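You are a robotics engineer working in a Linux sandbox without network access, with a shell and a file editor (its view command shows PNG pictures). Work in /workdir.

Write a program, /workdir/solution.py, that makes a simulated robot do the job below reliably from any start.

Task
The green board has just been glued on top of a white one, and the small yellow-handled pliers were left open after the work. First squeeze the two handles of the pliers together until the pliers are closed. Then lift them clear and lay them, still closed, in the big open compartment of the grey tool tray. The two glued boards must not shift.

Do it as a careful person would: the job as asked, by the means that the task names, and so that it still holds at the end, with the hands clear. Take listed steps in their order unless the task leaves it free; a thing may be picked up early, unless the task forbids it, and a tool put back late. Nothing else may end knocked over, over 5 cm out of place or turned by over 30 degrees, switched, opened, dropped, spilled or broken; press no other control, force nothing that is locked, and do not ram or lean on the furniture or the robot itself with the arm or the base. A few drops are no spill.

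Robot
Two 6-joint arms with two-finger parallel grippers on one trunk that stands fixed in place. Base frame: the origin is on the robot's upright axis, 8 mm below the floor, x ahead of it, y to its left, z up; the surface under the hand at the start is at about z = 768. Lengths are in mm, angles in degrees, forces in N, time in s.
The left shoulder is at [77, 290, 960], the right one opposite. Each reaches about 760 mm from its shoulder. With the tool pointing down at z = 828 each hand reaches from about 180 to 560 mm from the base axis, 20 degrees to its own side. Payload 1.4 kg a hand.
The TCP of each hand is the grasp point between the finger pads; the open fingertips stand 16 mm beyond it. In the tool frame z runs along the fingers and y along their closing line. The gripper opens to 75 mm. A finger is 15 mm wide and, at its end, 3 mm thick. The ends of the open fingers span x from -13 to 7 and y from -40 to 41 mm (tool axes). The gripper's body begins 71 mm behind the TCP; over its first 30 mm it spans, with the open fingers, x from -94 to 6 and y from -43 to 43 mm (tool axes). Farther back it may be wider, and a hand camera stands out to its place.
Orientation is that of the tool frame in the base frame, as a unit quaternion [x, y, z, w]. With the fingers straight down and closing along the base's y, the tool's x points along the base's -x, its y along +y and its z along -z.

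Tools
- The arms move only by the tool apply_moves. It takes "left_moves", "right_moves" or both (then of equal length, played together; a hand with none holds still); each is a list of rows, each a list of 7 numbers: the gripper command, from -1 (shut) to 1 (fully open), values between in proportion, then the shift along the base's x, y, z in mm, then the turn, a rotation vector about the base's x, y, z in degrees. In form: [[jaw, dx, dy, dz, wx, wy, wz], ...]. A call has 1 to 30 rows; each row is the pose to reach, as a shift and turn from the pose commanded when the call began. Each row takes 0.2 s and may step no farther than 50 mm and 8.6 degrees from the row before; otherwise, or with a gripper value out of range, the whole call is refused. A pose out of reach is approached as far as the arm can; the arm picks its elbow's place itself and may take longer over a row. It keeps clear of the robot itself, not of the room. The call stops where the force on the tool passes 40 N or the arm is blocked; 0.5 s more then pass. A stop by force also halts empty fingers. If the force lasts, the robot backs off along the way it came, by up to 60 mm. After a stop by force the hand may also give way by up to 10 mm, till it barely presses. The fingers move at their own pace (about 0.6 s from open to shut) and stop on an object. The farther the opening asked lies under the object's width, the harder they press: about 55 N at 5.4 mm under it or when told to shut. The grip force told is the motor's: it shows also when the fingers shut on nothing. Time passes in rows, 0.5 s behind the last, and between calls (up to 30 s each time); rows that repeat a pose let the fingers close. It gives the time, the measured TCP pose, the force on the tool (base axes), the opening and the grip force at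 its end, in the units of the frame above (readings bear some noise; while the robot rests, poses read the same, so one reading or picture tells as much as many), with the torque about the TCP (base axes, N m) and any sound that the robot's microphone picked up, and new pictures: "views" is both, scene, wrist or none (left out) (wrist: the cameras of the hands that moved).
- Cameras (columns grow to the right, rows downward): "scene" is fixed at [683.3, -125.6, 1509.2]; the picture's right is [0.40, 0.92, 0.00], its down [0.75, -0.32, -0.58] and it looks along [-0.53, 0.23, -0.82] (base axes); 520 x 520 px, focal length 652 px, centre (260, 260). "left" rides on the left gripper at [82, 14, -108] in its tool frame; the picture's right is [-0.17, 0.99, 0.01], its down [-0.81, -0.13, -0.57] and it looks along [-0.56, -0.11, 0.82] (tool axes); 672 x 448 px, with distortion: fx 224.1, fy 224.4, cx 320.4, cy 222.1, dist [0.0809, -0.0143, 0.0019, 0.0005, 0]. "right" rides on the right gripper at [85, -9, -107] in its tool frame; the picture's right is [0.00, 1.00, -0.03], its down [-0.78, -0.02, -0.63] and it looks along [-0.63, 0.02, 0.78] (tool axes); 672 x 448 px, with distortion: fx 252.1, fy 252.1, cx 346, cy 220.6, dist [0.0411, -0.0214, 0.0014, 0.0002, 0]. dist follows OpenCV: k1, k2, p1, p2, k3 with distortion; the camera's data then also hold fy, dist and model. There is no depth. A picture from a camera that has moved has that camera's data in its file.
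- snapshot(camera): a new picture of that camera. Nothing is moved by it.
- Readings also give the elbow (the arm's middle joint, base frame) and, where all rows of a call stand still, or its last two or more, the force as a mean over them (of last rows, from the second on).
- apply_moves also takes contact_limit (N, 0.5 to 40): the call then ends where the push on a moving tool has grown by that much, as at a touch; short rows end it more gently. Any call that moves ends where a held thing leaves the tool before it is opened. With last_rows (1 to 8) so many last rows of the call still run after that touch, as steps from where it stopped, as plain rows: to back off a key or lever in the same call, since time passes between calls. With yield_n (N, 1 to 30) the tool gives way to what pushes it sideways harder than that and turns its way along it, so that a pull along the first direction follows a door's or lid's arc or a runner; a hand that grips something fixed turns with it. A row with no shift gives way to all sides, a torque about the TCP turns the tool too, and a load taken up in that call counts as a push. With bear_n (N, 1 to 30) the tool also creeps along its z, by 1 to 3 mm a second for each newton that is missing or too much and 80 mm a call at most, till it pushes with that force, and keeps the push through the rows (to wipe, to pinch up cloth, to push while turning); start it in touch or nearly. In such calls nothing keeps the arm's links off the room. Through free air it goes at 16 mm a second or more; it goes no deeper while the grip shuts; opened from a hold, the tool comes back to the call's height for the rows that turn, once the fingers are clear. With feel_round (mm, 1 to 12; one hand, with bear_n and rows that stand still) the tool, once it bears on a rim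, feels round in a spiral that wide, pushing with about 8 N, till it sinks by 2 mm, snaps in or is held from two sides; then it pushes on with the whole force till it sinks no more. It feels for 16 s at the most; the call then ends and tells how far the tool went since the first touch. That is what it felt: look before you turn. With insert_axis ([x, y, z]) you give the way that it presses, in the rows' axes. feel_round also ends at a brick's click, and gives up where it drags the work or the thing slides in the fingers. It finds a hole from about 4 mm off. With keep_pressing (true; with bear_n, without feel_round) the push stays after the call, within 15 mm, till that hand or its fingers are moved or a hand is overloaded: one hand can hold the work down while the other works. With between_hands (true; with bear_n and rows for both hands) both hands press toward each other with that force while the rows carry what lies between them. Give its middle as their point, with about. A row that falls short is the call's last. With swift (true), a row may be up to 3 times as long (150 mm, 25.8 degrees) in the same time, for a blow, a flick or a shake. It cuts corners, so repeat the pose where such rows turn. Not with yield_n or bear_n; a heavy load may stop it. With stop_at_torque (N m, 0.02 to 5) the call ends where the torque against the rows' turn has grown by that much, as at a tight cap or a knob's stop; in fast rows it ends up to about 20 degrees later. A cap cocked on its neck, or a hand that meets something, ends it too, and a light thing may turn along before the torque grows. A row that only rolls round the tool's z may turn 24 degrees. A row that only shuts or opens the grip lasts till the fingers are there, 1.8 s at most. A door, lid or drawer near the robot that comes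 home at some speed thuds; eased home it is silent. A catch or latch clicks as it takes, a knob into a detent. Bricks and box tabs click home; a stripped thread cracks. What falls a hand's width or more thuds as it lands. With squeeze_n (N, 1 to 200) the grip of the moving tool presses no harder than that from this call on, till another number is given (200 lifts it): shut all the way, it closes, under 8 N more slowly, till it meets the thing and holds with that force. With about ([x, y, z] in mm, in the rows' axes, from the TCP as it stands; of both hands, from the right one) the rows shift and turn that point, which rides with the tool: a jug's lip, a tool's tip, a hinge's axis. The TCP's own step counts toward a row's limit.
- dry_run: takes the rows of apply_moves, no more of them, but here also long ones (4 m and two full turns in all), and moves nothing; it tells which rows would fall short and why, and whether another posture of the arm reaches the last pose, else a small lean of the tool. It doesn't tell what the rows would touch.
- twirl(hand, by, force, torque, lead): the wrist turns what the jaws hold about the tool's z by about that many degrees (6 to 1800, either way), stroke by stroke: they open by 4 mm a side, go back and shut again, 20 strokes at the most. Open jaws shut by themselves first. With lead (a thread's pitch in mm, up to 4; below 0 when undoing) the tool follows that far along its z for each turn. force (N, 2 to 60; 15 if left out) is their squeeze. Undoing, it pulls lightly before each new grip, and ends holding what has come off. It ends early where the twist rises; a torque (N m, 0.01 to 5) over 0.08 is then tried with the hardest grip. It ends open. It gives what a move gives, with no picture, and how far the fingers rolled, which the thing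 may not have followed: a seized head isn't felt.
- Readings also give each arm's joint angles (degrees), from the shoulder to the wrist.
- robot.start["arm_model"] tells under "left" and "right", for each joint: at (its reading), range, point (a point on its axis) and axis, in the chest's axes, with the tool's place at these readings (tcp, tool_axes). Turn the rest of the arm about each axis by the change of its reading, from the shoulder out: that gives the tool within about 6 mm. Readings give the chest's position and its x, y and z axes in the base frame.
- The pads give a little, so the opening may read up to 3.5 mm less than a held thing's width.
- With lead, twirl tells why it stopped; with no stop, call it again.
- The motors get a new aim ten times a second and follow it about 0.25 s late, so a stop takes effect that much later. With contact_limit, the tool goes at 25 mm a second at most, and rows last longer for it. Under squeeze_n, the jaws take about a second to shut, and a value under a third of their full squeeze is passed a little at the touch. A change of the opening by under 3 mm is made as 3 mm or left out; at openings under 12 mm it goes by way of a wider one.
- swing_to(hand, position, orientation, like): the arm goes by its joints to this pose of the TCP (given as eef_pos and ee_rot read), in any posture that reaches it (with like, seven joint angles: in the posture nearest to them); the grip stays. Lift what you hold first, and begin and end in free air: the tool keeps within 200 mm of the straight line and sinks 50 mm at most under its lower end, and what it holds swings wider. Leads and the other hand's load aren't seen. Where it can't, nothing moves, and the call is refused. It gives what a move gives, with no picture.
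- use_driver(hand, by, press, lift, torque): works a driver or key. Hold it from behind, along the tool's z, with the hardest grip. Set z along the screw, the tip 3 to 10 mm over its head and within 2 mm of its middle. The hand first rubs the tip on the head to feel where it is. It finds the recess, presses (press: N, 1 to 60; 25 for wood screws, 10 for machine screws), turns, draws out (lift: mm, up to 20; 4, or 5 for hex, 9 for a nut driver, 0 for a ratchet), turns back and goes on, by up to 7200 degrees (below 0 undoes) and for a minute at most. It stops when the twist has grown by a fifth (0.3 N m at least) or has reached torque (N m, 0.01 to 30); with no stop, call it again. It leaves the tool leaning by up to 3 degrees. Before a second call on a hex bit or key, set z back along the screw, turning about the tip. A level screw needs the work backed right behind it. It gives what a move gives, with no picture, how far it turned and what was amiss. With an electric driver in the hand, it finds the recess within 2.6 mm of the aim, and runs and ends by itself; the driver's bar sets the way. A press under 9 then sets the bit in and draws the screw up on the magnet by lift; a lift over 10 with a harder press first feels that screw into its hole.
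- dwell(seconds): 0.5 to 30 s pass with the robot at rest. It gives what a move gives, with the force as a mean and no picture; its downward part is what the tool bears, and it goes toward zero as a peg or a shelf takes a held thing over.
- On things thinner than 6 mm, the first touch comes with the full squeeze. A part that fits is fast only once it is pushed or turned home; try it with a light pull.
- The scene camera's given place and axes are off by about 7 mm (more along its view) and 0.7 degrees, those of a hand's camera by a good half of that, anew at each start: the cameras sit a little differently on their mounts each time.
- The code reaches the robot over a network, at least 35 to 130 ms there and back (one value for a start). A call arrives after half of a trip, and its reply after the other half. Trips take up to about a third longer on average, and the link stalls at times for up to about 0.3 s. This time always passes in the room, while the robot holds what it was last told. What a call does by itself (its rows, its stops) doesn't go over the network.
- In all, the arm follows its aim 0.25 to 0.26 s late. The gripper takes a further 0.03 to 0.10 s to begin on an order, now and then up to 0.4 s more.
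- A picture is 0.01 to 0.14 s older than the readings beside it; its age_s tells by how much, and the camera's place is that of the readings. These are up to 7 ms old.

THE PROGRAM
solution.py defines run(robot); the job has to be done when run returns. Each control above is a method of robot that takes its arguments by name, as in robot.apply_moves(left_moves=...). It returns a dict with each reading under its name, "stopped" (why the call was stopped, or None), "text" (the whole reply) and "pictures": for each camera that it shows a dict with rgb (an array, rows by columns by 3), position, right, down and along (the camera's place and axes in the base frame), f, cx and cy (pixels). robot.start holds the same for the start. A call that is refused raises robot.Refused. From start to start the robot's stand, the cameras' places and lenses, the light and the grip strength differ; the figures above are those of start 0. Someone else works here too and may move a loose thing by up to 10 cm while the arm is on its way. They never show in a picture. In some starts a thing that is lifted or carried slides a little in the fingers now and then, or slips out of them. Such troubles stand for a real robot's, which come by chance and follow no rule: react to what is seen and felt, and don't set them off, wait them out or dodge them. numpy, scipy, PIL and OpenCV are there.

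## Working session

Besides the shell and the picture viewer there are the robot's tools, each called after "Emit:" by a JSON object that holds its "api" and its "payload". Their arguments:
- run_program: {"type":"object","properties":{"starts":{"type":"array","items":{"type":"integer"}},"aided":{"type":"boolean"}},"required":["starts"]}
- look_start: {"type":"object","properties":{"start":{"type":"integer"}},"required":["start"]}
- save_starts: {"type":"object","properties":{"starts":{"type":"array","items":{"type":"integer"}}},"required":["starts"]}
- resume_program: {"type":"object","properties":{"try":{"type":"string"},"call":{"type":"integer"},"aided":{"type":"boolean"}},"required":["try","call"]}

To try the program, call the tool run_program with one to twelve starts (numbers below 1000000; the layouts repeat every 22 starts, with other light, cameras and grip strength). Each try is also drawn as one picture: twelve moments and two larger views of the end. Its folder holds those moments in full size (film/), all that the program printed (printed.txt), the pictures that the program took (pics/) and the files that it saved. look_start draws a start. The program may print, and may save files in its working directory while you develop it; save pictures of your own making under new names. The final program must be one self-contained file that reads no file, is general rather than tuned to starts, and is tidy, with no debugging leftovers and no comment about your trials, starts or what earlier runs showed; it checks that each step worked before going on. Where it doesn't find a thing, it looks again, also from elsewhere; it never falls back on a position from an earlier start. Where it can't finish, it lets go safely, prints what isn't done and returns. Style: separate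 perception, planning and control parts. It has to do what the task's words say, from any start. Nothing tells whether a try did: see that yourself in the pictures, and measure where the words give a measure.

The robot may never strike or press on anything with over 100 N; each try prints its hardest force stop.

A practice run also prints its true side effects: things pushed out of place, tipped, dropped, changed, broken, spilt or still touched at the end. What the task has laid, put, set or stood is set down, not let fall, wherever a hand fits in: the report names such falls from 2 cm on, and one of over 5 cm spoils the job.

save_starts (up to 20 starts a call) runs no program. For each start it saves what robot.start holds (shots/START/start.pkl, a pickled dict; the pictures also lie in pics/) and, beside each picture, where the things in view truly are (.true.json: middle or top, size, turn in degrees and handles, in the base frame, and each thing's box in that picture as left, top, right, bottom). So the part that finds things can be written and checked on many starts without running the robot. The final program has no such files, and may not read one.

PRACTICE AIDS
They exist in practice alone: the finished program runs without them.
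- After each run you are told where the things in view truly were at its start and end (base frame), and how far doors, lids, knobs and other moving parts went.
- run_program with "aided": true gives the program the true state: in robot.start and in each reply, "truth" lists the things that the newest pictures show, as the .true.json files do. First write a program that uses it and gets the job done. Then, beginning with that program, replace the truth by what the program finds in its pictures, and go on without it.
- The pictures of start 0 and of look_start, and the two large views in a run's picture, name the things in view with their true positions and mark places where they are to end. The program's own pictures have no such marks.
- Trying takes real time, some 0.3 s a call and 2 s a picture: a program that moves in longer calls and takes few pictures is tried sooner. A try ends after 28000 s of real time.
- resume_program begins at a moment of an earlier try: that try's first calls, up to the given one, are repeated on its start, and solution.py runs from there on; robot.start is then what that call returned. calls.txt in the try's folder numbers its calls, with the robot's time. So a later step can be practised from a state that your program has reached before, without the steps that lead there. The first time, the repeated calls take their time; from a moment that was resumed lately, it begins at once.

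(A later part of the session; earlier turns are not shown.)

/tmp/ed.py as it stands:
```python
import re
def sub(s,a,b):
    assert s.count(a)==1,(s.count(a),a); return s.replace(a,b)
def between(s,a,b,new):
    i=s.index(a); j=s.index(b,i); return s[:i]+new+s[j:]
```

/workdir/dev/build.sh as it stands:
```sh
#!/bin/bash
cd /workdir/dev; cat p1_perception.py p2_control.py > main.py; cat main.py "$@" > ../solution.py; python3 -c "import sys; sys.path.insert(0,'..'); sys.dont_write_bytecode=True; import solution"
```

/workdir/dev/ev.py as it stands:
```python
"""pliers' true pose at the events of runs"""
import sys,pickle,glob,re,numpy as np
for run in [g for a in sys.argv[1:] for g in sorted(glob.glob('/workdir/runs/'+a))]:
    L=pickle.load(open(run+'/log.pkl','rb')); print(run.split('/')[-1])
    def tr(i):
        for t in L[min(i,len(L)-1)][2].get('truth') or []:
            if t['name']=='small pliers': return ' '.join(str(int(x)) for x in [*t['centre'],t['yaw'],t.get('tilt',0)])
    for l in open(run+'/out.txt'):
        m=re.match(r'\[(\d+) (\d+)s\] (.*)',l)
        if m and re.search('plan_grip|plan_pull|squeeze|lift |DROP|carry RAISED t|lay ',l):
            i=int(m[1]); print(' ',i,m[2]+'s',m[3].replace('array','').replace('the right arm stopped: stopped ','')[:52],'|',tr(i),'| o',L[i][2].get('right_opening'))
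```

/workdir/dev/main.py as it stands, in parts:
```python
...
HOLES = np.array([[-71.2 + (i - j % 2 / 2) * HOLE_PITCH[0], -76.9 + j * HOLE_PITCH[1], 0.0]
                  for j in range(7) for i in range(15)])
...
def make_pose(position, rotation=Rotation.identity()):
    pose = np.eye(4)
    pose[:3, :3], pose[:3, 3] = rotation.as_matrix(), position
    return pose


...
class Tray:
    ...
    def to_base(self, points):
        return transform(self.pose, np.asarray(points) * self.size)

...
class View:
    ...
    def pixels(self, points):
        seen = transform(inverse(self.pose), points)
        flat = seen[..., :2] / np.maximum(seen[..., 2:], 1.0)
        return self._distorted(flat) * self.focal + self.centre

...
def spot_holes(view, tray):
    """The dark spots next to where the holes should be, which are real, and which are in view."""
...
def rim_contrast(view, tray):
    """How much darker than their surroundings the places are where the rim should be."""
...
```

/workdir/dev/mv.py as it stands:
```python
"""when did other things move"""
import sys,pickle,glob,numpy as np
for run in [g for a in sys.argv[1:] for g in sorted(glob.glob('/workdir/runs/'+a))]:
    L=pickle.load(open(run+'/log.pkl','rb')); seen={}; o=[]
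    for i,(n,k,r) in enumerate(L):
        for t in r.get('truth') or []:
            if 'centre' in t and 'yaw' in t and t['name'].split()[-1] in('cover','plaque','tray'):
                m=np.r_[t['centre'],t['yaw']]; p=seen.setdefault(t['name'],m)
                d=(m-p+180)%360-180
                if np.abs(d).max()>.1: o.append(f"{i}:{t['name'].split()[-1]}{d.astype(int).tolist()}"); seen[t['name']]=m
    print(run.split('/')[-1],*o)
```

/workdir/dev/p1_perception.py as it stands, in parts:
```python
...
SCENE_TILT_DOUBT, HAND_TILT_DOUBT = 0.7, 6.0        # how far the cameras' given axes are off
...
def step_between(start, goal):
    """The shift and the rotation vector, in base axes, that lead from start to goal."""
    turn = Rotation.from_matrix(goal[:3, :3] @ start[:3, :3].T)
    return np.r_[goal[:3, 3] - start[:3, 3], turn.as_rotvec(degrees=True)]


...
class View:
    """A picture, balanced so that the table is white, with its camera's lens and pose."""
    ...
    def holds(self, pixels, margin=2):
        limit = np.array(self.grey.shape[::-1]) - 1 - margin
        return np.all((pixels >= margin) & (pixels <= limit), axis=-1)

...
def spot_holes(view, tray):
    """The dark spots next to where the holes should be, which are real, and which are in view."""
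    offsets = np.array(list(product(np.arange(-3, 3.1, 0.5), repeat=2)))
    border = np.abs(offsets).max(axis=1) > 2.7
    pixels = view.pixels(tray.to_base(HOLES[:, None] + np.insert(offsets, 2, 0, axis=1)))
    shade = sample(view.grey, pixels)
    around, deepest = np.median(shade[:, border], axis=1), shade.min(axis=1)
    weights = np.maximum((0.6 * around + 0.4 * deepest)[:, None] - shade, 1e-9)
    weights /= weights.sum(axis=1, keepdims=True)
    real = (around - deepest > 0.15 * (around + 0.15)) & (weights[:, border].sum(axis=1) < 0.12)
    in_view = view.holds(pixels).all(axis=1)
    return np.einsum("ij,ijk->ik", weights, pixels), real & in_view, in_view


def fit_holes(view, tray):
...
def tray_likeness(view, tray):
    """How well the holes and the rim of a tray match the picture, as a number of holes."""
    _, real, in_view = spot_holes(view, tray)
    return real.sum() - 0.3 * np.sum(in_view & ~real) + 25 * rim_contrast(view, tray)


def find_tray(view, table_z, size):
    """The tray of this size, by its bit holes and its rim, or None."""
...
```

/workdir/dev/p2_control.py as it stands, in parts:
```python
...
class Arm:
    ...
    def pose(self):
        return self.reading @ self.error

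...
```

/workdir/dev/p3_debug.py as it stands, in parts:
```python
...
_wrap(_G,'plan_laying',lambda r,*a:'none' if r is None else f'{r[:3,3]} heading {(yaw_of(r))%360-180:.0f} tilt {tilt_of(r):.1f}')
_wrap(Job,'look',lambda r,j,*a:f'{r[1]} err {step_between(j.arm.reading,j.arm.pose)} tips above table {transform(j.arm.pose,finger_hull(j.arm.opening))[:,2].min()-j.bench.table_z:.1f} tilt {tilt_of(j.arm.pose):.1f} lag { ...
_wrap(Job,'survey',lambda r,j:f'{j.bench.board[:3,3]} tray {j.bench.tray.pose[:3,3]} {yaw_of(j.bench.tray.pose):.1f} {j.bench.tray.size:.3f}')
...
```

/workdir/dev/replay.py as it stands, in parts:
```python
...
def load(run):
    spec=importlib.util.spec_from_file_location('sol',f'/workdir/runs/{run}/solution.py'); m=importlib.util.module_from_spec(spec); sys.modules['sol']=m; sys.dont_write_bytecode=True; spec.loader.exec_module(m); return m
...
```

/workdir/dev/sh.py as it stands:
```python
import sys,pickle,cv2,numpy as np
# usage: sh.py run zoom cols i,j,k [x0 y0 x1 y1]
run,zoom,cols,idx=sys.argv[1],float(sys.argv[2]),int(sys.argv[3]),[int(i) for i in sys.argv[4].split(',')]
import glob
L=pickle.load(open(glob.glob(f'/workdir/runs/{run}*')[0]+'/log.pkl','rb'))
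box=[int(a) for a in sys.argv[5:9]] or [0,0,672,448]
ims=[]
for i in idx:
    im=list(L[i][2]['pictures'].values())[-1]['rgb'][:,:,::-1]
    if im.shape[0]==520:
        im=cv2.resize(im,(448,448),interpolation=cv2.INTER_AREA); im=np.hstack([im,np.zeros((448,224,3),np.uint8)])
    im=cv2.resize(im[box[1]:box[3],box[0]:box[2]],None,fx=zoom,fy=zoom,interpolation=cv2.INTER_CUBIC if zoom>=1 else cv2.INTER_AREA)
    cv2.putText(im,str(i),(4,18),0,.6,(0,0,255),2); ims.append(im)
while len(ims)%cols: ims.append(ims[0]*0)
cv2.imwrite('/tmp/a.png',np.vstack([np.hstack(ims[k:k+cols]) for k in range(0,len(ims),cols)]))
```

Emit:
{"api": "run_program", "payload": {"starts": [49,52,53,54,55,56,57,58], "aided": true}}

```text
start 49: the program ran to its end; ended at 142 s after 84 calls; force stops 0; side effects: none; picture: runs/031_start49/film.png
truly, at the start (base frame, mm): small pliers middle [355.0, -150.0, 790.0], turned -176.0 degrees; pliers handle middle [349.0, -141.0, 790.0], turned to -0.0 degrees (shut -16.0, open 3.0); grey tool tray top [270.0, 75.0, 764.0], turned -176.0 degrees; green printed cover middle [355.0, -150.0, 780.0], turned -176.0 degrees; white printed plaque middle [355.0, -150.0, 768.0], turned -176.0 degrees; grey tool tray middle [294.0, 45.0, 775.0], turned -176.0 degrees; blue screwdriver middle [326.0, 76.0, 773.0], turned -176.0 degrees; white yarn skein middle [477.0, 24.0, 801.0], turned -7.0 degrees; crochet hook middle [396.0, 168.0, 765.0], turned -176.0 degrees; white yarn length middle [480.0, 188.0, 769.0]; yarn end middle [522.0, -32.0, 768.0]; tweezer leg middle [541.0, 90.0, 766.0], turned to -0.0 degrees (shut 0.0, open 6.0); black tweezers middle [542.0, 96.0, 768.0], turned -176.0 degrees; hex driver middle [557.0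, 175.0, 768.0], turned -176.0 degrees; white printed bracket middle [625.0, -294.0, 783.0], turned -176.0 degrees
truly, at the end (base frame, mm): small pliers middle [254.0, 73.0, 770.0], turned -174.0 degrees; pliers handle middle [254.0, 81.0, 770.0], turned to -16.0 degrees (shut -16.0, open 3.0); grey tool tray top [270.0, 75.0, 764.0], turned -176.0 degrees; green printed cover middle [355.0, -150.0, 780.0], turned -176.0 degrees; white printed plaque middle [355.0, -150.0, 768.0], turned -176.0 degrees; grey tool tray middle [294.0, 45.0, 775.0], turned -176.0 degrees; blue screwdriver middle [326.0, 76.0, 773.0], turned -176.0 degrees; crochet hook middle [396.0, 168.0, 765.0], turned -176.0 degrees; white yarn skein middle [477.0, 24.0, 801.0], turned -7.0 degrees; white yarn length middle [480.0, 188.0, 769.0]; tweezer leg middle [541.0, 90.0, 766.0], turned to -0.0 degrees (shut 0.0, open 6.0); yarn end middle [522.0, -32.0, 768.0]; black tweezers middle [542.0, 96.0, 768.0], turned -176.0 degrees; hex driver middle [557.0, 175.0, 768.0], turned -176.0 degrees
truly, parts that move: pliers handle turns from -16 (shut) to 3 (open) degrees: -0 at the start, -16 to -0 on the way, -16 at the end; tweezer leg turns from 0 (shut) to 6 (open) degrees: -0 at the start, -0 to -0 on the way, -0 at the end
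Trying again: induced drop.
Done: the pliers lie closed in the tray's big compartment.

start 52: the program ran to its end; ended at 258 s after 176 calls; force stops 0; side effects: none; picture: runs/031_start52/film.png
truly, at the start (base frame, mm): small pliers middle [377.0, -155.0, 798.0], turned -178.0 degrees; pliers handle middle [370.0, -144.0, 798.0], turned to -0.0 degrees (shut -16.0, open 3.0); grey tool tray top [299.0, 73.0, 772.0], turned -178.0 degrees; green printed cover middle [377.0, -155.0, 787.0], turned -178.0 degrees; white printed plaque middle [377.0, -155.0, 775.0], turned -178.0 degrees; grey tool tray middle [322.0, 42.0, 782.0], turned -178.0 degrees; blue screwdriver middle [354.0, 71.0, 780.0], turned -178.0 degrees; crochet hook middle [428.0, 162.0, 772.0], turned -178.0 degrees; white yarn skein middle [504.0, 15.0, 808.0], turned -9.0 degrees; white yarn length middle [518.0, 179.0, 776.0]; yarn end middle [548.0, -43.0, 775.0]; tweezer leg middle [571.0, 78.0, 773.0], turned to -0.0 degrees (shut 0.0, open 6.0); black tweezers middle [572.0, 84.0, 775.0], turned -178.0 degrees; white printed bracket middle [641.0, -308.0, 792.0], turned -178.0 degrees; hex driver middle [590.0, 162.0, 775.0], turned -178.0 degrees
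truly, at the end (base frame, mm): small pliers middle [295.0, 73.0, 778.0], turned -174.0 degrees; pliers handle middle [294.0, 82.0, 778.0], turned to -16.0 degrees (shut -16.0, open 3.0); grey tool tray top [299.0, 73.0, 772.0], turned -178.0 degrees; green printed cover middle [377.0, -157.0, 787.0], turned -178.0 degrees; white printed plaque middle [377.0, -157.0, 775.0], turned -178.0 degrees; blue screwdriver middle [354.0, 71.0, 780.0], turned -178.0 degrees; grey tool tray middle [322.0, 42.0, 782.0], turned -178.0 degrees; crochet hook middle [428.0, 162.0, 772.0], turned -178.0 degrees; white yarn skein middle [504.0, 15.0, 808.0], turned -9.0 degrees; white yarn length middle [518.0, 179.0, 776.0]; tweezer leg middle [571.0, 78.0, 773.0], turned to -0.0 degrees (shut 0.0, open 6.0); black tweezers middle [572.0, 84.0, 775.0], turned -178.0 degrees; hex driver middle [590.0, 162.0, 775.0], turned -178.0 degrees
truly, parts that move: pliers handle turns from -16 (shut) to 3 (open) degrees: -0 at the start, -16 to -0 on the way, -16 at the end; tweezer leg turns from 0 (shut) to 6 (open) degrees: -0 at the start, -0 to -0 on the way, -0 at the end
Trying again: induced drop.
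Trying again: the arm stopped (stopped in row 4 (right hand): the held thing left the tool; the commanded pose is now the measured one).
Done: the pliers lie closed in the tray's big compartment.

start 53: the program ran to its end; ended at 415 s after 271 calls; force stops 0; side effects: pliers tipped; picture: runs/031_start53/film.png
truly, at the start (base frame, mm): small pliers middle [347.0, -143.0, 789.0], turned -180.0 degrees; pliers handle middle [340.0, -132.0, 789.0], turned to -0.0 degrees (shut -16.0, open 3.0); grey tool tray top [274.0, 87.0, 763.0], turned -180.0 degrees; green printed cover middle [347.0, -143.0, 778.0], turned -180.0 degrees; white printed plaque middle [347.0, -143.0, 766.0], turned -180.0 degrees; grey tool tray middle [296.0, 56.0, 773.0], turned -180.0 degrees; blue screwdriver middle [331.0, 85.0, 771.0], turned -180.0 degrees; white yarn skein middle [478.0, 24.0, 799.0], turned -11.0 degrees; crochet hook middle [406.0, 172.0, 763.0], turned -180.0 degrees; white printed bracket middle [607.0, -302.0, 784.0], turned -180.0 degrees; white yarn length middle [485.0, 189.0, 767.0]; yarn end middle [520.0, -35.0, 766.0]; tweezer leg middle [560.0, 64.0, 764.0], turned to -0.0 degrees (shut 0.0, open 6.0); black tweezers middle [563.0, 68.0, 766.0], turned 163.0 degrees; hex driver middle [567.0, 169.0, 766.0], turned -180.0 degrees
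truly, at the end (base frame, mm): small pliers middle [265.0, 87.0, 769.0], turned -71.0 degrees; pliers handle middle [273.0, 90.0, 768.0], turned to -16.0 degrees (shut -16.0, open 3.0); grey tool tray top [272.0, 89.0, 763.0], turned 180.0 degrees; green printed cover middle [347.0, -143.0, 778.0], turned -180.0 degrees; white printed plaque middle [347.0, -143.0, 766.0], turned -180.0 degrees; grey tool tray middle [293.0, 57.0, 773.0], turned 180.0 degrees; blue screwdriver middle [329.0, 86.0, 771.0], turned -180.0 degrees; crochet hook middle [406.0, 172.0, 763.0], turned -180.0 degrees; white yarn skein middle [478.0, 24.0, 799.0], turned -11.0 degrees; white yarn length middle [485.0, 189.0, 767.0]; yarn end middle [520.0, -35.0, 766.0]; hex driver middle [567.0, 169.0, 766.0], turned -180.0 degrees
truly, parts that move: pliers handle turns from -16 (shut) to 3 (open) degrees: -0 at the start, -16 to -0 on the way, -16 at the end; tweezer leg turns from 0 (shut) to 6 (open) degrees: -0 at the start, -0 to -0 on the way, -0 at the end
Trying again: induced drop.
Trying again: the arm stopped (stopped in row 6 (right hand): the held thing left the tool; the commanded pose is now the measured one).
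Trying again: the hand doesn't settle at the pliers.
Trying again: the hand doesn't settle at the pliers.
Trying again: the hand doesn't settle at the pliers.
Not done: the pliers don't lie closed in the tray, because too many attempts went wrong.

start 54: the program ran to its end; ended at 173 s after 105 calls; force stops 0; side effects: none; picture: runs/031_start54/film.png
truly, at the start (base frame, mm): small pliers middle [332.0, -195.0, 789.0], turned 175.0 degrees; pliers handle middle [327.0, -184.0, 789.0], turned to -0.0 degrees (shut -16.0, open 3.0); grey tool tray top [287.0, 35.0, 763.0], turned 175.0 degrees; green printed cover middle [332.0, -195.0, 779.0], turned 175.0 degrees; white printed plaque middle [332.0, -195.0, 767.0], turned 175.0 degrees; grey tool tray middle [306.0, 1.0, 773.0], turned 175.0 degrees; blue screwdriver middle [336.0, 32.0, 772.0], turned 175.0 degrees; white yarn skein middle [478.0, -41.0, 799.0], turned -16.0 degrees; crochet hook middle [418.0, 114.0, 763.0], turned 175.0 degrees; white printed bracket middle [578.0, -376.0, 783.0], turned 175.0 degrees; white yarn length middle [502.0, 129.0, 767.0]; yarn end middle [515.0, -103.0, 767.0]; tweezer leg middle [551.0, 15.0, 765.0], turned to -0.0 degrees (shut 0.0, open 6.0); black tweezers middle [553.0, 21.0, 767.0], turned 175.0 degrees; hex driver middle [579.0, 97.0, 767.0], turned 175.0 degrees
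truly, at the end (base frame, mm): small pliers middle [275.0, 34.0, 769.0], turned 179.0 degrees; pliers handle middle [275.0, 43.0, 769.0], turned to -16.0 degrees (shut -16.0, open 3.0); grey tool tray top [287.0, 35.0, 763.0], turned 175.0 degrees; green printed cover middle [332.0, -195.0, 779.0], turned 175.0 degrees; white printed plaque middle [332.0, -195.0, 767.0], turned 175.0 degrees; blue screwdriver middle [335.0, 32.0, 772.0], turned 175.0 degrees; grey tool tray middle [306.0, 2.0, 773.0], turned 175.0 degrees; crochet hook middle [418.0, 114.0, 763.0], turned 175.0 degrees; white yarn skein middle [478.0, -41.0, 799.0], turned -16.0 degrees; white yarn length middle [502.0, 129.0, 767.0]; tweezer leg middle [551.0, 15.0, 765.0], turned to -0.0 degrees (shut 0.0, open 6.0); yarn end middle [515.0, -103.0, 767.0]; hex driver middle [579.0, 97.0, 767.0], turned 175.0 degrees
truly, parts that move: pliers handle turns from -16 (shut) to 3 (open) degrees: -0 at the start, -16 to -0 on the way, -16 at the end; tweezer leg turns from 0 (shut) to 6 (open) degrees: -0 at the start, -0 to -0 on the way, -0 at the end
Trying again: induced drop.
Trying again: the arm stopped (stopped in row 7 (right hand): the held thing left the tool; the commanded pose is now the measured one).
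Done: the pliers lie closed in the tray's big compartment.

start 55: the program ran to its end; ended at 279 s after 177 calls; force stops 0; side effects: pliers tipped; picture: runs/031_start55/film.png
truly, at the start (base frame, mm): small pliers middle [415.0, -150.0, 780.0], turned 174.0 degrees; pliers handle middle [410.0, -138.0, 781.0], turned to -0.1 degrees (shut -16.0, open 3.0); grey tool tray top [376.0, 84.0, 755.0], turned 175.0 degrees; green printed cover middle [415.0, -150.0, 770.0], turned 174.0 degrees; white printed plaque middle [415.0, -150.0, 758.0], turned 174.0 degrees; grey tool tray middle [394.0, 51.0, 765.0], turned 175.0 degrees; blue screwdriver middle [424.0, 78.0, 763.0], turned 174.0 degrees; crochet hook middle [509.0, 157.0, 755.0], turned 174.0 degrees; white yarn skein middle [564.0, 1.0, 791.0], turned -17.0 degrees; white yarn length middle [599.0, 170.0, 759.0]; white printed bracket middle [655.0, -337.0, 774.0], turned 174.0 degrees; tweezer leg middle [639.0, 55.0, 757.0], turned to -0.0 degrees (shut 0.0, open 6.0)
truly, at the end (base frame, mm): small pliers middle [355.0, 96.0, 761.0], turned -69.0 degrees; pliers handle middle [363.0, 99.0, 760.0], turned to -16.0 degrees (shut -16.0, open 3.0); grey tool tray top [370.0, 93.0, 755.0], turned 177.0 degrees; green printed cover middle [415.0, -150.0, 770.0], turned 174.0 degrees; white printed plaque middle [415.0, -150.0, 758.0], turned 174.0 degrees; blue screwdriver middle [420.0, 87.0, 763.0], turned 176.0 degrees; grey tool tray middle [390.0, 60.0, 765.0], turned 177.0 degrees; crochet hook middle [509.0, 157.0, 755.0], turned 174.0 degrees; white yarn skein middle [564.0, 1.0, 791.0], turned -17.0 degrees; white yarn length middle [599.0, 170.0, 759.0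]; tweezer leg middle [639.0, 55.0, 757.0], turned to -0.0 degrees (shut 0.0, open 6.0); hex driver middle [670.0, 136.0, 758.0], turned 174.0 degrees
truly, parts that move: pliers handle turns from -16 (shut) to 3 (open) degrees: -0.1 at the start, -16 to -0.1 on the way, -16 at the end; tweezer leg turns from 0 (shut) to 6 (open) degrees: -0 at the start, -0 to -0 on the way, -0 at the end
Trying again: the arm stopped (stopped in row 11 (right hand): the held thing left the tool; the commanded pose is now the measured one).
Trying again: the arm stopped (stopped in row 8 (right hand): the held thing left the tool; the commanded pose is now the measured one).
Trying again: induced drop.
Done: the pliers lie closed in the tray's big compartment.

start 56: the program ran to its end; ended at 334 s after 224 calls; force stops 0; side effects: pliers tipped; picture: runs/031_start56/film.png
truly, at the start (base frame, mm): small pliers middle [375.0, -205.0, 780.0], turned 177.0 degrees; pliers handle middle [369.0, -194.0, 780.0], turned to -0.0 degrees (shut -16.0, open 3.0); grey tool tray top [316.0, 28.0, 754.0], turned 177.0 degrees; green printed cover middle [375.0, -205.0, 770.0], turned 177.0 degrees; white printed plaque middle [375.0, -205.0, 758.0], turned 177.0 degrees; grey tool tray middle [335.0, -4.0, 764.0], turned 177.0 degrees; blue screwdriver middle [370.0, 22.0, 762.0], turned 177.0 degrees; crochet hook middle [450.0, 107.0, 754.0], turned 177.0 degrees; white yarn skein middle [515.0, -45.0, 790.0], turned -14.0 degrees; white yarn length middle [524.0, 126.0, 759.0]; yarn end middle [554.0, -107.0, 757.0]; tweezer leg middle [586.0, 13.0, 756.0], turned to -0.0 degrees (shut 0.0, open 6.0); hex driver middle [612.0, 95.0, 757.0], turned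 177.0 degrees; white printed bracket middle [626.0, -378.0, 773.0], turned 177.0 degrees
truly, at the end (base frame, mm): small pliers middle [299.0, 25.0, 760.0], turned -76.0 degrees; pliers handle middle [307.0, 27.0, 759.0], turned to -16.0 degrees (shut -16.0, open 3.0); grey tool tray top [316.0, 29.0, 754.0], turned 177.0 degrees; green printed cover middle [375.0, -205.0, 770.0], turned 177.0 degrees; white printed plaque middle [375.0, -205.0, 758.0], turned 177.0 degrees; grey tool tray middle [335.0, -3.0, 764.0], turned 177.0 degrees; blue screwdriver middle [370.0, 23.0, 762.0], turned 177.0 degrees; crochet hook middle [450.0, 107.0, 754.0], turned 177.0 degrees; white yarn skein middle [515.0, -45.0, 790.0], turned -14.0 degrees; white yarn length middle [524.0, 126.0, 759.0]; tweezer leg middle [586.0, 13.0, 756.0], turned to -0.0 degrees (shut 0.0, open 6.0); yarn end middle [554.0, -107.0, 757.0]; hex driver middle [612.0, 95.0, 757.0], turned 177.0 degrees
truly, parts that move: pliers handle turns from -16 (shut) to 3 (open) degrees: -0 at the start, -16 to -0 on the way, -16 at the end; tweezer leg turns from 0 (shut) to 6 (open) degrees: -0 at the start, -0 to -0 on the way, -0 at the end
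Trying again: the arm stopped (stopped in row 10 (right hand): the held thing left the tool; the commanded pose is now the measured one).
Trying again: induced drop.
Trying again: the arm stopped (stopped in row 5 (right hand): the held thing left the tool; the commanded pose is now the measured one).
Trying again: the arm stopped (stopped in row 11 (right hand): the held thing left the tool; the commanded pose is now the measured one).
Done: the pliers lie closed in the tray's big compartment.

start 57: the program ran to its end; ended at 185 s after 118 calls; force stops 0; side effects: pliers tipped; picture: runs/031_start57/film.png
truly, at the start (base frame, mm): small pliers middle [393.0, -171.0, 790.0], turned -178.0 degrees; pliers handle middle [386.0, -160.0, 790.0], turned to -0.0 degrees (shut -16.0, open 3.0); grey tool tray top [322.0, 46.0, 764.0], turned -168.0 degrees; green printed cover middle [393.0, -171.0, 780.0], turned -178.0 degrees; white printed plaque middle [393.0, -171.0, 768.0], turned -178.0 degrees; blue screwdriver middle [369.0, 55.0, 772.0], turned -178.0 degrees; grey tool tray middle [348.0, 21.0, 774.0], turned -168.0 degrees; crochet hook middle [443.0, 146.0, 764.0], turned -178.0 degrees; white yarn skein middle [519.0, 0.0, 800.0], turned -9.0 degrees; white yarn length middle [535.0, 166.0, 768.0]; yarn end middle [563.0, -58.0, 767.0]; tweezer leg middle [586.0, 63.0, 766.0], turned to -0.0 degrees (shut 0.0, open 6.0); black tweezers middle [587.0, 69.0, 768.0], turned -178.0 degrees; white printed bracket middle [658.0, -322.0, 785.0], turned -178.0 degrees; hex driver middle [604.0, 148.0, 767.0], turned -178.0 degrees
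truly, at the end (base frame, mm): small pliers middle [301.0, 50.0, 770.0], turned -51.0 degrees; pliers handle middle [308.0, 56.0, 770.0], turned to -16.0 degrees (shut -16.0, open 3.0); grey tool tray top [320.0, 50.0, 764.0], turned -167.0 degrees; green printed cover middle [393.0, -172.0, 780.0], turned -178.0 degrees; white printed plaque middle [393.0, -171.0, 768.0], turned -178.0 degrees; blue screwdriver middle [368.0, 59.0, 772.0], turned -178.0 degrees; grey tool tray middle [348.0, 25.0, 774.0], turned -167.0 degrees; crochet hook middle [443.0, 146.0, 764.0], turned -178.0 degrees; white yarn skein middle [519.0, 0.0, 800.0], turned -9.0 degrees; white yarn length middle [535.0, 166.0, 768.0]; tweezer leg middle [586.0, 63.0, 766.0], turned to -0.0 degrees (shut 0.0, open 6.0); yarn end middle [563.0, -58.0, 767.0]; black tweezers middle [587.0, 69.0, 768.0], turned -178.0 degrees; hex driver middle [604.0, 148.0, 767.0], turned -178.0 degrees
truly, parts that move: pliers handle turns from -16 (shut) to 3 (open) degrees: -0 at the start, -16 to 0.2 on the way, -16 at the end; tweezer leg turns from 0 (shut) to 6 (open) degrees: -0 at the start, -0 to -0 on the way, -0 at the end
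Trying again: induced drop.
Trying again: the pliers didn't close.
Done: the pliers lie closed in the tray's big compartment.

start 58: the program ran to its end; ended at 146 s after 89 calls; force stops 0; side effects: none; picture: runs/031_start58/film.png
truly, at the start (base frame, mm): small pliers middle [412.0, -75.0, 783.0], turned -174.0 degrees; pliers handle middle [405.0, -65.0, 784.0], turned to -0.1 degrees (shut -16.0, open 3.0); grey tool tray top [320.0, 143.0, 758.0], turned -175.0 degrees; green printed cover middle [412.0, -76.0, 773.0], turned -174.0 degrees; white printed plaque middle [412.0, -76.0, 761.0], turned -174.0 degrees; grey tool tray middle [344.0, 114.0, 767.0], turned -175.0 degrees; blue screwdriver middle [373.0, 149.0, 766.0], turned -174.0 degrees; crochet hook middle [441.0, 244.0, 758.0], turned -174.0 degrees; white yarn skein middle [527.0, 103.0, 794.0], turned -5.0 degrees; white yarn length middle [521.0, 275.0, 762.0]; tweezer leg middle [595.0, 164.0, 759.0], turned to -0.0 degrees (shut 0.0, open 6.0); hex driver middle [602.0, 257.0, 761.0], turned -174.0 degrees; white printed bracket middle [686.0, -209.0, 777.0], turned -174.0 degrees
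truly, at the end (base frame, mm): small pliers middle [318.0, 135.0, 763.0], turned -100.0 degrees; pliers handle middle [310.0, 136.0, 763.0], turned to -16.0 degrees (shut -16.0, open 3.0); grey tool tray top [321.0, 142.0, 758.0], turned -175.0 degrees; green printed cover middle [412.0, -76.0, 773.0], turned -174.0 degrees; white printed plaque middle [412.0, -76.0, 761.0], turned -174.0 degrees; grey tool tray middle [345.0, 113.0, 767.0], turned -175.0 degrees; blue screwdriver middle [374.0, 148.0, 766.0], turned -174.0 degrees; crochet hook middle [441.0, 244.0, 758.0], turned -174.0 degrees; white yarn skein middle [527.0, 103.0, 794.0], turned -5.0 degrees; white yarn length middle [521.0, 275.0, 762.0]; tweezer leg middle [595.0, 164.0, 759.0], turned to -0.0 degrees (shut 0.0, open 6.0); hex driver middle [602.0, 257.0, 761.0], turned -174.0 degrees
truly, parts that move: pliers handle turns from -16 (shut) to 3 (open) degrees: -0.1 at the start, -16 to -0.1 on the way, -16 at the end; tweezer leg turns from 0 (shut) to 6 (open) degrees: -0 at the start, -0 to -0 on the way, -0 at the end
Trying again: induced drop.
Done: the pliers lie closed in the tray's big compartment.
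```

```bash
cd /workdir/dev && python3 mv.py '031*'; for s in 52 53 55 56 57; do python3 ev.py 031_start$s | sed '2,3d; s/the arm stopped (stopped in//' | grep -v -e 'lift ok' ; done
```

```text
031_start49
031_start52 29:cover[0, -1, 0, 0] 29:plaque[0, -1, 0, 0] 150:cover[0, -1, 0, 0] 150:plaque[0, -1, 0, 0]
031_start53 270:tray[-3, 1, 0, 0]
031_start54 94:tray[0, 1, 0, 0]
031_start55 145:tray[0, 1, 0, 0] 147:tray[0, 1, 0, 1] 148:tray[0, 3, 0, 1] 169:tray[-4, 4, 0, 0]
031_start56 138:tray[0, 1, 0, 0]
031_start57 26:cover[-1, 0, 0, 0] 29:cover[1, -1, 0, 0] 29:tray[0, 1, 0, 0] 93:tray[0, 1, 0, 0] 94:tray[0, 2, 0, 1]
031_start58 59:tray[1, -1, 0, 0]
031_start52
  30 56s DROP 85 | 355 -94 774 -122 179 | o 0.0
  37 66s plan_grip None | 355 -94 774 -122 179 | o 74.5
  37 66s plan_pull (50, ([-2, 16,  0])) | 355 -94 774 -122 179 | o 74.5
  81 121s plan_grip (-22, 10.9, ([-21.6,   0. ,  -4.9]), -180, | 354 -84 774 -117 179 | o 75.0
  107 156s squeeze ok | 354 -86 774 -118 175 | o 4.2
  111 166s carry RAISED  row 4 (righ | 315 -96 774 122 0 | o 0.0
  118 176s plan_grip (-22, 11.0, ([-21.8,   0. ,  -5. ]), -180, | 315 -96 774 122 0 | o 74.5
  148 214s squeeze ok | 315 -97 774 123 4 | o 4.2
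  168 245s lay ok | 295 73 778 -174 0 | o 18.1
  175 255s plan_grip (27, 35.9, ([27.,  0., -5.]), 180, 0) | 295 73 778 -174 0 | o 75.0
031_start53
  29 54s DROP 75 | 274 -87 765 -105 179 | o 0.0
  36 63s plan_grip (-22, 11.0, ([-22.2,  -0. ,  -5.1]), 180,  | 274 -87 765 -105 179 | o 74.9
  63 99s squeeze ok | 273 -85 765 -105 179 | o 4.8
  65 102s lift RAISED  row 6 (right | 265 -88 765 -105 179 | o 0.0
  72 113s plan_grip (0, 18.1, ([ 0.,  0., -5.]), 180, 0) | 265 -88 765 -105 179 | o 74.9
  112 176s squeeze RAISED the hand doesn't settle at the pliers | 265 -89 766 -106 167 | o 17.9
  119 186s plan_grip (0, 17.9, ([ 0., -0., -5.]), 180, 0) | 265 -87 765 -106 179 | o 74.9
  145 236s squeeze RAISED the hand doesn't settle at the pliers | 265 -87 765 -106 179 | o 18.2
  152 245s plan_grip (0, 17.7, ([-0. , -0. , -4.9]), 180, 0) | 265 -87 765 -106 179 | o 74.6
  210 325s squeeze RAISED the hand doesn't settle at the pliers | 264 -87 765 -107 179 | o 17.6
  217 335s plan_grip (0, 18.1, ([ 0. ,  0. , -5.1]), 180, 0) | 264 -87 765 -107 179 | o 74.9
  251 380s squeeze ok | 264 -85 765 -109 179 | o 12.5
  270 412s lay ok | 265 87 769 -71 179 | o 26.2
031_start55
  28 48s lift RAISED  row 11 (righ | 422 -154 781 -73 179 | o 0.0
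  35 58s plan_grip (20, 35.2, ([20.1,  0. , -3. ]), -180, 0) | 422 -154 781 -73 179 | o 74.9
  69 111s squeeze ok | 421 -154 781 -73 179 | o 11.2
  70 113s lift RAISED  row 8 (right | 416 -156 781 -73 179 | o 0.0
  77 123s plan_grip (27, 36.5, ([27.,  0., -3.]), -180, 0) | 416 -156 781 -73 179 | o 75.0
  111 173s squeeze ok | 417 -156 781 -74 179 | o 12.6
  115 185s DROP 86 | 440 -91 775 -58 153 | o 0.0
  122 196s plan_grip (27, 24.4, ([25.6,  0. , -3.8]), 179, 13) | 440 -91 775 -58 153 | o 75.0
  146 229s squeeze ok | 438 -91 775 -60 154 | o 12.3
  169 265s lay ok | 355 96 761 -69 179 | o 26.3
  176 275s plan_grip (27, 35.3, ([25.8,  0. , -4.2]), -180, 6) | 355 96 761 -69 179 | o 75.0
031_start56
  25 46s lift RAISED  row 10 (righ | 365 -200 780 -130 0 | o 0.0
  32 57s plan_grip (20, 34.1, ([18.5, -0. , -2.6]), 180, 0) | 365 -200 780 -130 0 | o 74.8
  50 86s squeeze ok | 364 -201 780 -130 0 | o 11.1
  54 100s DROP 61 | 281 -150 756 -62 179 | o 0.0
  61 110s plan_grip (27, 35.1, ([25.3,  0. , -4.7]), -180, 0) | 281 -150 756 -62 179 | o 75.1
  97 160s squeeze ok | 282 -150 756 -62 179 | o 12.4
  99 162s lift RAISED  row 5 (right | 278 -152 756 -63 179 | o 0.0
  106 173s plan_grip (27, 35.0, ([25.2, -0. , -4.7]), -180, 0) | 278 -152 756 -63 179 | o 75.1
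  136 215s squeeze ok | 278 -152 756 -63 179 | o 12.4
  138 219s lift RAISED  row 11 (righ | 290 -156 756 -43 179 | o 0.0
  145 229s plan_grip (36, 36.3, ([33.2,  0. , -4.6]), 180, 0) | 290 -156 756 -43 179 | o 74.5
  194 286s squeeze ok | 289 -156 756 -41 179 | o 13.5
  216 321s lay ok | 299 25 760 -76 179 | o 27.3
  223 331s plan_grip (36, 36.4, ([33.6, -0. , -4.7]), -180, 0) | 299 25 760 -76 179 | o 75.1
031_start57
  30 54s DROP 69 | 399 -111 785 -28 154 | o 0.0
  37 65s plan_grip (20, 43.4, ([22.1,  0. , -5.1]), -180, 5) | 399 -111 785 -28 154 | o 74.9
  65 102s squeeze RAISED the pliers didn't close | 401 -110 785 -34 155 | o 42.9
  72 112s plan_grip (27, 35.9, ([27.8, -0. , -3.4]), 180, 4) | 401 -110 785 -34 155 | o 74.9
  92 142s squeeze ok | 401 -110 785 -33 155 | o 14.1
  110 172s lay ok | 301 50 770 -51 179 | o 27.7
  117 182s plan_grip (27, 35.7, ([26.7,  0. , -4.9]), -180, 0) | 301 50 770 -51 179 | o 74.5
```

```bash
cd /workdir/dev && sed -n '/^\[72 /,/^\[145 /p' ../runs/031_start53/out.txt | grep -e look -e lower -e fit_p| sed 's/look True err//; s/above table //' | cut -c1-120; python3 sh.py 031_start53 1 2 72,92 
```

```text
[72 113s]  [-4.7 -3.6 -7.1  2.3  0.4 -0.1] tips 95.1 tilt 0.3 lag 1.4 tcp [260.3 -58.8 867.2]
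[72 113s] fit_pliers 2 [ 250.7 -103.3  760.4] yaw 19.9 slope 1.9 size 1.006 spread 4.9 
[75 119s]  [-5.2 -2.6 -6.1  2.4  0.4  0.1] tips 73.1 tilt 0.6 lag 3.2 tcp [251.  -99.4 845.2]
[77 123s]  [-4.6 -3.1 -5.8  2.5  0.4  0.2] tips 48.8 tilt 0.2 lag 3.5 tcp [ 251.5 -103.7  820.8]
[79 127s]  [ 3.8 -3.1 -6.   2.6  0.4  0.2] tips 37.4 tilt 0.2 lag 4.1 tcp [ 259.2 -103.8  809.4]
[81 130s]  [-4.  -2.8 -6.3  2.5  0.4  0.1] tips 57.8 tilt 1.3 lag -4.6 tcp [ 246.9 -108.1  830. ]
[83 134s]  [-3.6 -3.9 -5.8  2.4  0.6  0.1] tips 45.8 tilt 1.1 lag 3.6 tcp [ 255.5 -101.4  817.9]
[85 138s]  [ 4.6 -3.9 -6.1  2.5  0.5 -0.1] tips 35.9 tilt 0.4 lag 2.7 tcp [ 259.6 -104.3  807.9]
[87 142s]  [-3.5 -3.7 -6.6  2.3  0.4 -0.1] tips 59.2 tilt 1.2 lag -4.5 tcp [ 248.5 -107.2  831.4]
[89 146s]  [-3.8 -4.  -5.9  2.3  0.4  0. ] tips 46.5 tilt 0.9 lag 4.2 tcp [254.2 -99.7 818.6]
[91 149s]  [ 4.2 -3.6 -5.8  2.4  0.4  0. ] tips 36.2 tilt 0.4 lag 3.2 tcp [ 257.6 -102.5  808.2]
[93 153s]  [ 4.4 -3.4 -6.2  2.4  0.3  0. ] tips 59.2 tilt 1.1 lag -4.0 tcp [ 254.1 -106.   831.4]
[95 157s]  [ 4.2 -4.  -5.7  2.4  0.5 -0. ] tips 43.8 tilt 1.3 lag 2.3 tcp [ 254.7 -101.   816. ]
[97 160s]  [ 4.3 -3.7 -5.7  2.6  0.6 -0. ] tips 37.9 tilt 0.4 lag 3.1 tcp [ 250.8 -102.4  810. ]
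[111 175s] lower 37.9 True lag 12.5 f [-3.1, -2.9, 9.4]
[115 181s] fit_pliers 1 [ 258.4 -102.7  760.1] yaw 19.2 slope 0.0 size 1.026 spread 4.8 
[117 183s]  [-4.  -1.5 -5.9  2.4 -0.3  0.1] tips 95.6 tilt 0.8 lag 1.1 tcp [ 276.5 -127.1  867.9]
[119 186s]  [-4.6 -3.  -6.6  2.3  0.3 -0.1] tips 95.0 tilt 0.5 lag 0.8 tcp [263.3 -66.9 867.1]
[119 186s] fit_pliers 2 [ 250.7 -102.3  760.5] yaw 19.3 slope 2.8 size 0.992 spread 5.0 
[122 191s]  [-4.8 -2.7 -6.   2.3  0.5  0.2] tips 73.8 tilt 0.7 lag 4.3 tcp [251.1 -99.3 845.9]
[124 196s]  [-4.8 -2.7 -5.8  2.4  0.4  0.1] tips 48.5 tilt 0.2 lag 3.7 tcp [ 250.2 -102.7  820.5]
[126 199s]  [ 3.5 -2.7 -5.9  2.5  0.5  0.2] tips 37.2 tilt 0.0 lag 4.0 tcp [ 259.3 -102.1  809.2]
[128 203s]  [-4.4 -2.9 -6.2  2.4  0.5  0. ] tips 58.4 tilt 1.3 lag -4.1 tcp [ 247.9 -105.7  830.6]
[130 207s]  [-4.7 -3.2 -5.5  2.4  0.4  0.2] tips 44.9 tilt 1.0 lag 3.1 tcp [254.3 -99.9 817.1]
[132 210s]  [ 4.1 -3.3 -5.5  2.6  0.5  0.1] tips 37.9 tilt 0.5 lag 3.8 tcp [ 259.9 -102.5  809.9]
[134 214s]  [-3.9 -3.2 -6.5  2.6  0.3 -0. ] tips 58.8 tilt 1.1 lag -3.3 tcp [ 248.4 -105.8  831. ]
[136 218s]  [-3.6 -3.9 -5.5  2.3  0.5  0.1] tips 44.6 tilt 1.2 lag 3.2 tcp [254.9 -99.6 816.7]
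[138 222s]  [ 4.4 -3.6 -5.9  2.5  0.4  0. ] tips 37.1 tilt 0.1 lag 3.6 tcp [ 259.2 -102.9  809.1]
[140 226s]  [-3.4 -3.4 -6.4  2.4  0.3 -0. ] tips 58.3 tilt 1.2 lag -4.5 tcp [ 247.3 -106.5  830.5]
[142 229s]  [-3.4 -3.9 -5.7  2.4  0.5  0. ] tips 45.8 tilt 0.9 lag 3.5 tcp [254.  -99.5 817.9]
[144 233s]  [ 4.5 -3.7 -5.7  2.5  0.4  0. ] tips 36.3 tilt 0.3 lag 2.8 tcp [ 259.3 -101.6  808.4]Traceback (most recent call last):
  File "/workdir/dev/sh.py", line 9, in <module>
    im=list(L[i][2]['pictures'].values())[-1]['rgb'][:,:,::-1]
       ~~~~~~~~~~~~~~~~~~~~~~~~~~~~~~~~~~^^^^
IndexError: list index out of range
```

```bash
cd /workdir/dev && python3 sh.py 031_start53 1 2 77,79; cat coll.py b5.py
```

```text
"""collect (view prior pose, picture, bench, result) of every look of the given runs"""
import sys,pickle,glob,numpy as np
from replay import load,End
def collect(run):
    m=load(run); L=pickle.load(open(f'/workdir/runs/{run}/log.pkl','rb')); rec=[]
    class R:
        start=L[0][2]; i=0
        class Refused(Exception): pass
        def _n(s,**k):
            s.i+=1
            if s.i>=len(L) or s.i>160: raise End()
            return L[s.i][2]
        apply_moves=snapshot=dwell=_n
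    r=R(); look=m.Job.look
    def lk(j,*a,**k):
        b=j.bench.board.copy(); t=(j.bench.tray.pose.copy(),j.bench.tray.size); e=j.arm.error.copy()
        o=look(j,*a,**k); rec.append(dict(run=run,i=r.i,pic=L[r.i][2]['pictures']['right'],reading=j.arm.reading,e0=e,e1=j.arm.error.copy(),mount=j.mount,table=j.bench.table_z,board=b,tray=t,found=o[1],opening=j.arm.opening,truth=L[r.i][2].get('truth'))); return o
    m.Job.look=lk
    try: m._run(r)
    except End: pass
    return rec
if __name__=='__main__':
    from multiprocessing import Pool
    runs=[g.split('/')[-1] for a in sys.argv[1:] for g in sorted(glob.glob('/workdir/runs/'+a))]
    with Pool(8) as p:
        for run,rec in zip(runs,p.map(collect,runs)): pickle.dump(rec,open(f'/workdir/runs/{run}/looks.pkl','wb')); print(run,len(rec),end='; ')
"""replay the looks of logged runs through the current look()"""
import glob,sys
from b1 import *
class A:
    @property
    def pose(s): return s.reading@s.error
def job(g):
    out=[]; j=Job.__new__(Job); j.arm=A(); R=pickle.load(open(g,'rb'))[:24]; r=R[0]
    j.bench=Bench(r['table'],r['board'],Tray(*r['tray'])); j.arm.error=r['e0']; by=[]
    ph=j.place_hand; j.place_hand=lambda v,s,k:(by.append('B' if k is j.bench.board else 'T'),ph(v,s,k))[1]
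    for r in R:
        j.arm.reading=r['reading']; v=View(r['pic'],HAND_TILT_DOUBT); v.pose=j.arm.pose@r['mount']; j.hand_view=lambda:v; by.clear()
        _,ts=j.look(); d=step_between(j.arm.reading,j.arm.pose)
        out.append(f"{r['i']}{''.join(by)}{'' if ts else 'x'}({d[2]:.1f} {d[3]:.1f} {d[4]:.1f} {j.bench.tray.size*100:.1f})")
    return r['run'][9:]+': '+' '.join(out)
if __name__=='__main__':
    from multiprocessing import Pool
    with Pool(2) as p: print('\n'.join(p.map(job,[g for a in sys.argv[1:] for g in sorted(glob.glob(f'/workdir/runs/{a}/looks.pkl'))])))
```

View /tmp/a.png

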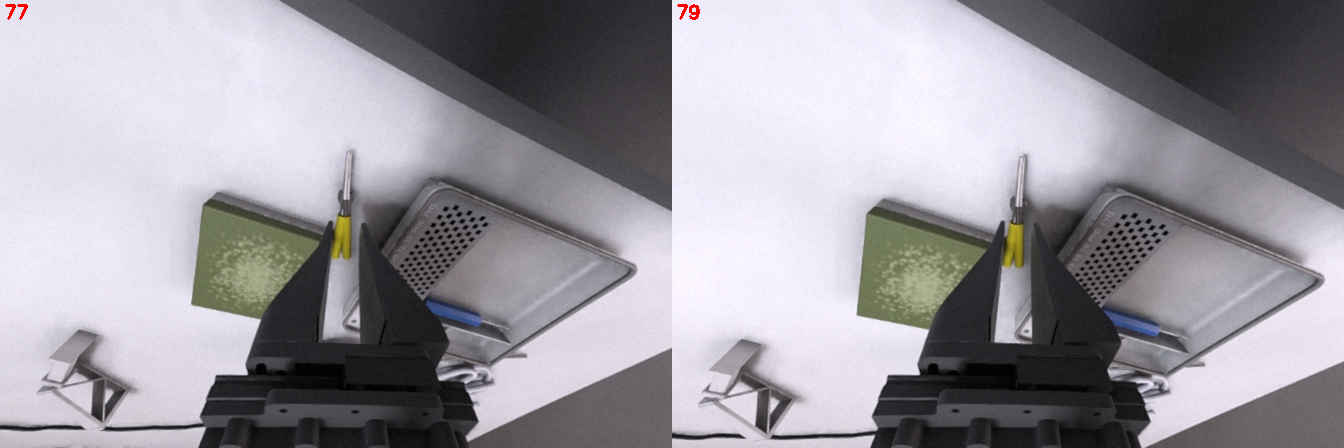

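```bash
cd /workdir/dev && cat b1.py | head -8; sed -i 's/Pool(8)/Pool(2)/' coll.py; (time python3 coll.py '031*' 030_start44 030_start47 030_start48 030_start49 028_start32 028_start34) 2>&1 | tail -4; cat > jump.py <<'EOF'
"""jumps of the hand's error between looks, in the logs"""
import sys,glob,re,numpy as np
for run in [g for a in sys.argv[1:] for g in sorted(glob.glob('/workdir/runs/'+a))]:
    last=None; o=[]; nf=0
    for l in open(run+'/out.txt'):
        if m:=re.match(r'\[(\d+) .* look (\w+) err \[(.*?)\] .* tcp \[(.*?)\]',l):
            e=np.array(m[3].split(),float); t=np.array(m[4].split(),float); nf+=m[2]=='False'
            if last is not None and np.linalg.norm(t-last[1])<35 and (np.abs(e-last[0])[:3]>[3,3,1.5]).any(): o.append(f'{m[1]}{np.round(e-last[0])[:3].astype(int).tolist()}')
            last=e,t
    if o or nf: print(run.split('/')[-1],'unplaced',nf,*o[:8])
EOF
python3 jump.py '02[789]*' '03*'
```

```text
import sys,pickle,numpy as np,cv2
import main as M
from main import *
np.set_printoptions(precision=1,suppress=True,linewidth=200)
def mkview(r):
    v=View(r['pic'],HAND_TILT_DOUBT); v.pose=r['reading']@r['e0']@r['mount']; return v
if __name__=='__main__':
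    rec={r['i']:r for r in pickle.load(open(f'/workdir/runs/{sys.argv[1]}/looks.pkl','rb'))}
031_start49 17; 031_start52 28; 031_start53 46; 031_start54 23; 031_start55 35; 031_start56 31; 031_start57 23; 031_start58 17; 030_start44 17; 030_start47 27; 030_start48 22; 030_start49 17; 028_start32 17; 028_start34 17; 
real	7m43.470s
user	14m4.838s
sys	0m11.884s
029_start41 unplaced 1
029_start43 unplaced 0 21[-1, 3, 0]
030_start49 unplaced 0 43[-2, 0, -2]
030_start50 unplaced 1
031_start53 unplaced 0 79[8, 0, 0] 81[-8, 0, 0] 85[8, 0, 0] 87[-8, 0, 0] 91[8, 0, 0] 126[8, 0, 0] 128[-8, 0, 0] 132[9, 0, 0]
031_start56 unplaced 1
031_start57 unplaced 0 40[0, 1, -2]
```

```bash
cd /workdir/dev && python3 - <<'EOF'
import sys; sys.path.insert(0,'/tmp')
from ed import *
s=open('p1_perception.py').read()
s=sub(s,'''    real = (around - deepest > 0.15 * (around + 0.15)) & (weights[:, border].sum(axis=1) < 0.12)
    in_view = view.holds(pixels).all(axis=1)
    return np.einsum("ij,ijk->ik", weights, pixels), real & in_view, in_view
''','''    real = (around - deepest > 0.15 * (around + 0.15)) & (weights[:, border].sum(axis=1) < 0.12)
    in_picture = view.holds(pixels).all(axis=1)
    behind_finger = around < 0.6 * np.sum(around * real) / max(real.sum(), 1)
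    return np.einsum("ij,ijk->ik", weights, pixels), real & in_picture, in_picture & ~behind_finger
''')
s=sub(s,"real.sum() - 0.3 * np.sum(in_view & ~real)","real.sum() - 0.5 * np.sum(in_view & ~real)")
open('p1_perception.py','w').write(s)
EOF
./build.sh p3_debug.py; cat > b6.py <<'EOF'
"""tray fits of recorded looks against the logged result"""
import glob,sys
from b1 import *
def job(g):
    o=[]
    for r in pickle.load(open(g,'rb'))[2:]:
        v=View(r['pic'],HAND_TILT_DOUBT); v.pose=r['reading']@r['e1']@r['mount']
        t=find_tray(v,r['table'],r['tray'][1])
        if t is None: o.append(f"{r['i']}x"); continue
        d=step_between(r['tray'][0],t.pose)
        if np.abs(d[:2]).max()>2.5 or abs(d[5])>2: o.append(f"{r['i']}{np.round(d[[0,1,5]]).astype(int).tolist()}")
    return r['run']+': '+' '.join(o)
if __name__=='__main__':
    from multiprocessing import Pool
    with Pool(2) as p: print('\n'.join(p.map(job,[g for a in sys.argv[1:] for g in sorted(glob.glob(f'/workdir/runs/{a}/looks.pkl'))])))
EOF
time OMP_NUM_THREADS=1 python3 b6.py '03*' '028*'
```

```text
030_start44: 64x
030_start47: 
030_start48: 93[9, 14, 0]
030_start49: 
031_start49: 
031_start52: 
031_start53: 79[8, 0, 0] 85[8, 0, 0] 91[8, 0, 0] 93[8, 0, 0] 95[8, 0, 0] 126[8, 0, 0] 132[8, 0, 0] 138[8, 0, 0] 144[8, 0, 0] 159[8, 0, 0]
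031_start54: 
031_start55: 
031_start56: 66x 68x 104[-38, 1, 0] 109x 111x 113x 150x
031_start57: 
031_start58: 
028_start32: 
028_start34: 
real	4m5.447s
user	7m24.756s
sys	0m1.007s
```

```bash
cd /workdir/dev && cat > b7.py <<'EOF'
from b1 import *
ims=[]
for a in sys.argv[1:]:
    run,i=a.split(':'); r={r['i']:r for r in pickle.load(open(f'/workdir/runs/{run}/looks.pkl','rb'))}[int(i)]
    v=View(r['pic'],HAND_TILT_DOUBT); v.pose=r['reading']@r['e1']@r['mount']; t=find_tray(v,r['table'],r['tray'][1])
    Z=3; im=cv2.resize(r['pic']['rgb'][:,:,::-1],None,fx=Z,fy=Z,interpolation=cv2.INTER_CUBIC)
    sp,real,inv=spot_holes(v,t); px=v.pixels(t.to_base(HOLES))
    for p,a_,b_ in zip(px,real,inv): cv2.circle(im,tuple(np.rint((p+.5)*Z).astype(int).tolist()),2,(0,255,0) if a_ else (0,0,255) if b_ else (255,100,0),-1)
    c=(np.clip(px.mean(axis=0),[100,80],[572,368])*Z).astype(int); ims.append(im[c[1]-240:c[1]+240,c[0]-225:c[0]+225])
    print(a,step_between(r['reading']@r['e0'],r['reading']@r['e1']))
    for k in (-5,-1,0,1,5):
        u=replace(t,pose=t.pose@make_pose([k*7.83*t.size,0,0])); _,re_,iv=spot_holes(v,u); print('  ',k,re_.sum(),(iv&~re_).sum(),round(25*rim_contrast(v,u),1))
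cv2.imwrite('/tmp/a.png',np.hstack(ims))
EOF
python3 b7.py 031_start53:97 030_start48:93 031_start56:104
```

```text
031_start53:97 [ 0.1  0.4 -0.   0.1  0.1  0. ]
   -5 60 44 4.5
   -1 62 20 5.7
   0 62 13 11.5
   1 62 6 7.8
   5 34 7 6.4
030_start48:93 [-2.   0.6 -2.9 -1.1 -3.4  0. ]
   -5 37 42 2.8
   -1 47 20 2.0
   0 47 13 10.5
   1 40 13 3.7
   5 12 13 2.9
031_start56:104 [ 0.7  1.3 -0.6  0.1 -0.1  0.1]
   -5 48 42 0.3
   -1 76 7 1.3
   0 83 1 7.0
   1 82 7 1.5
   5 70 35 2.4
```

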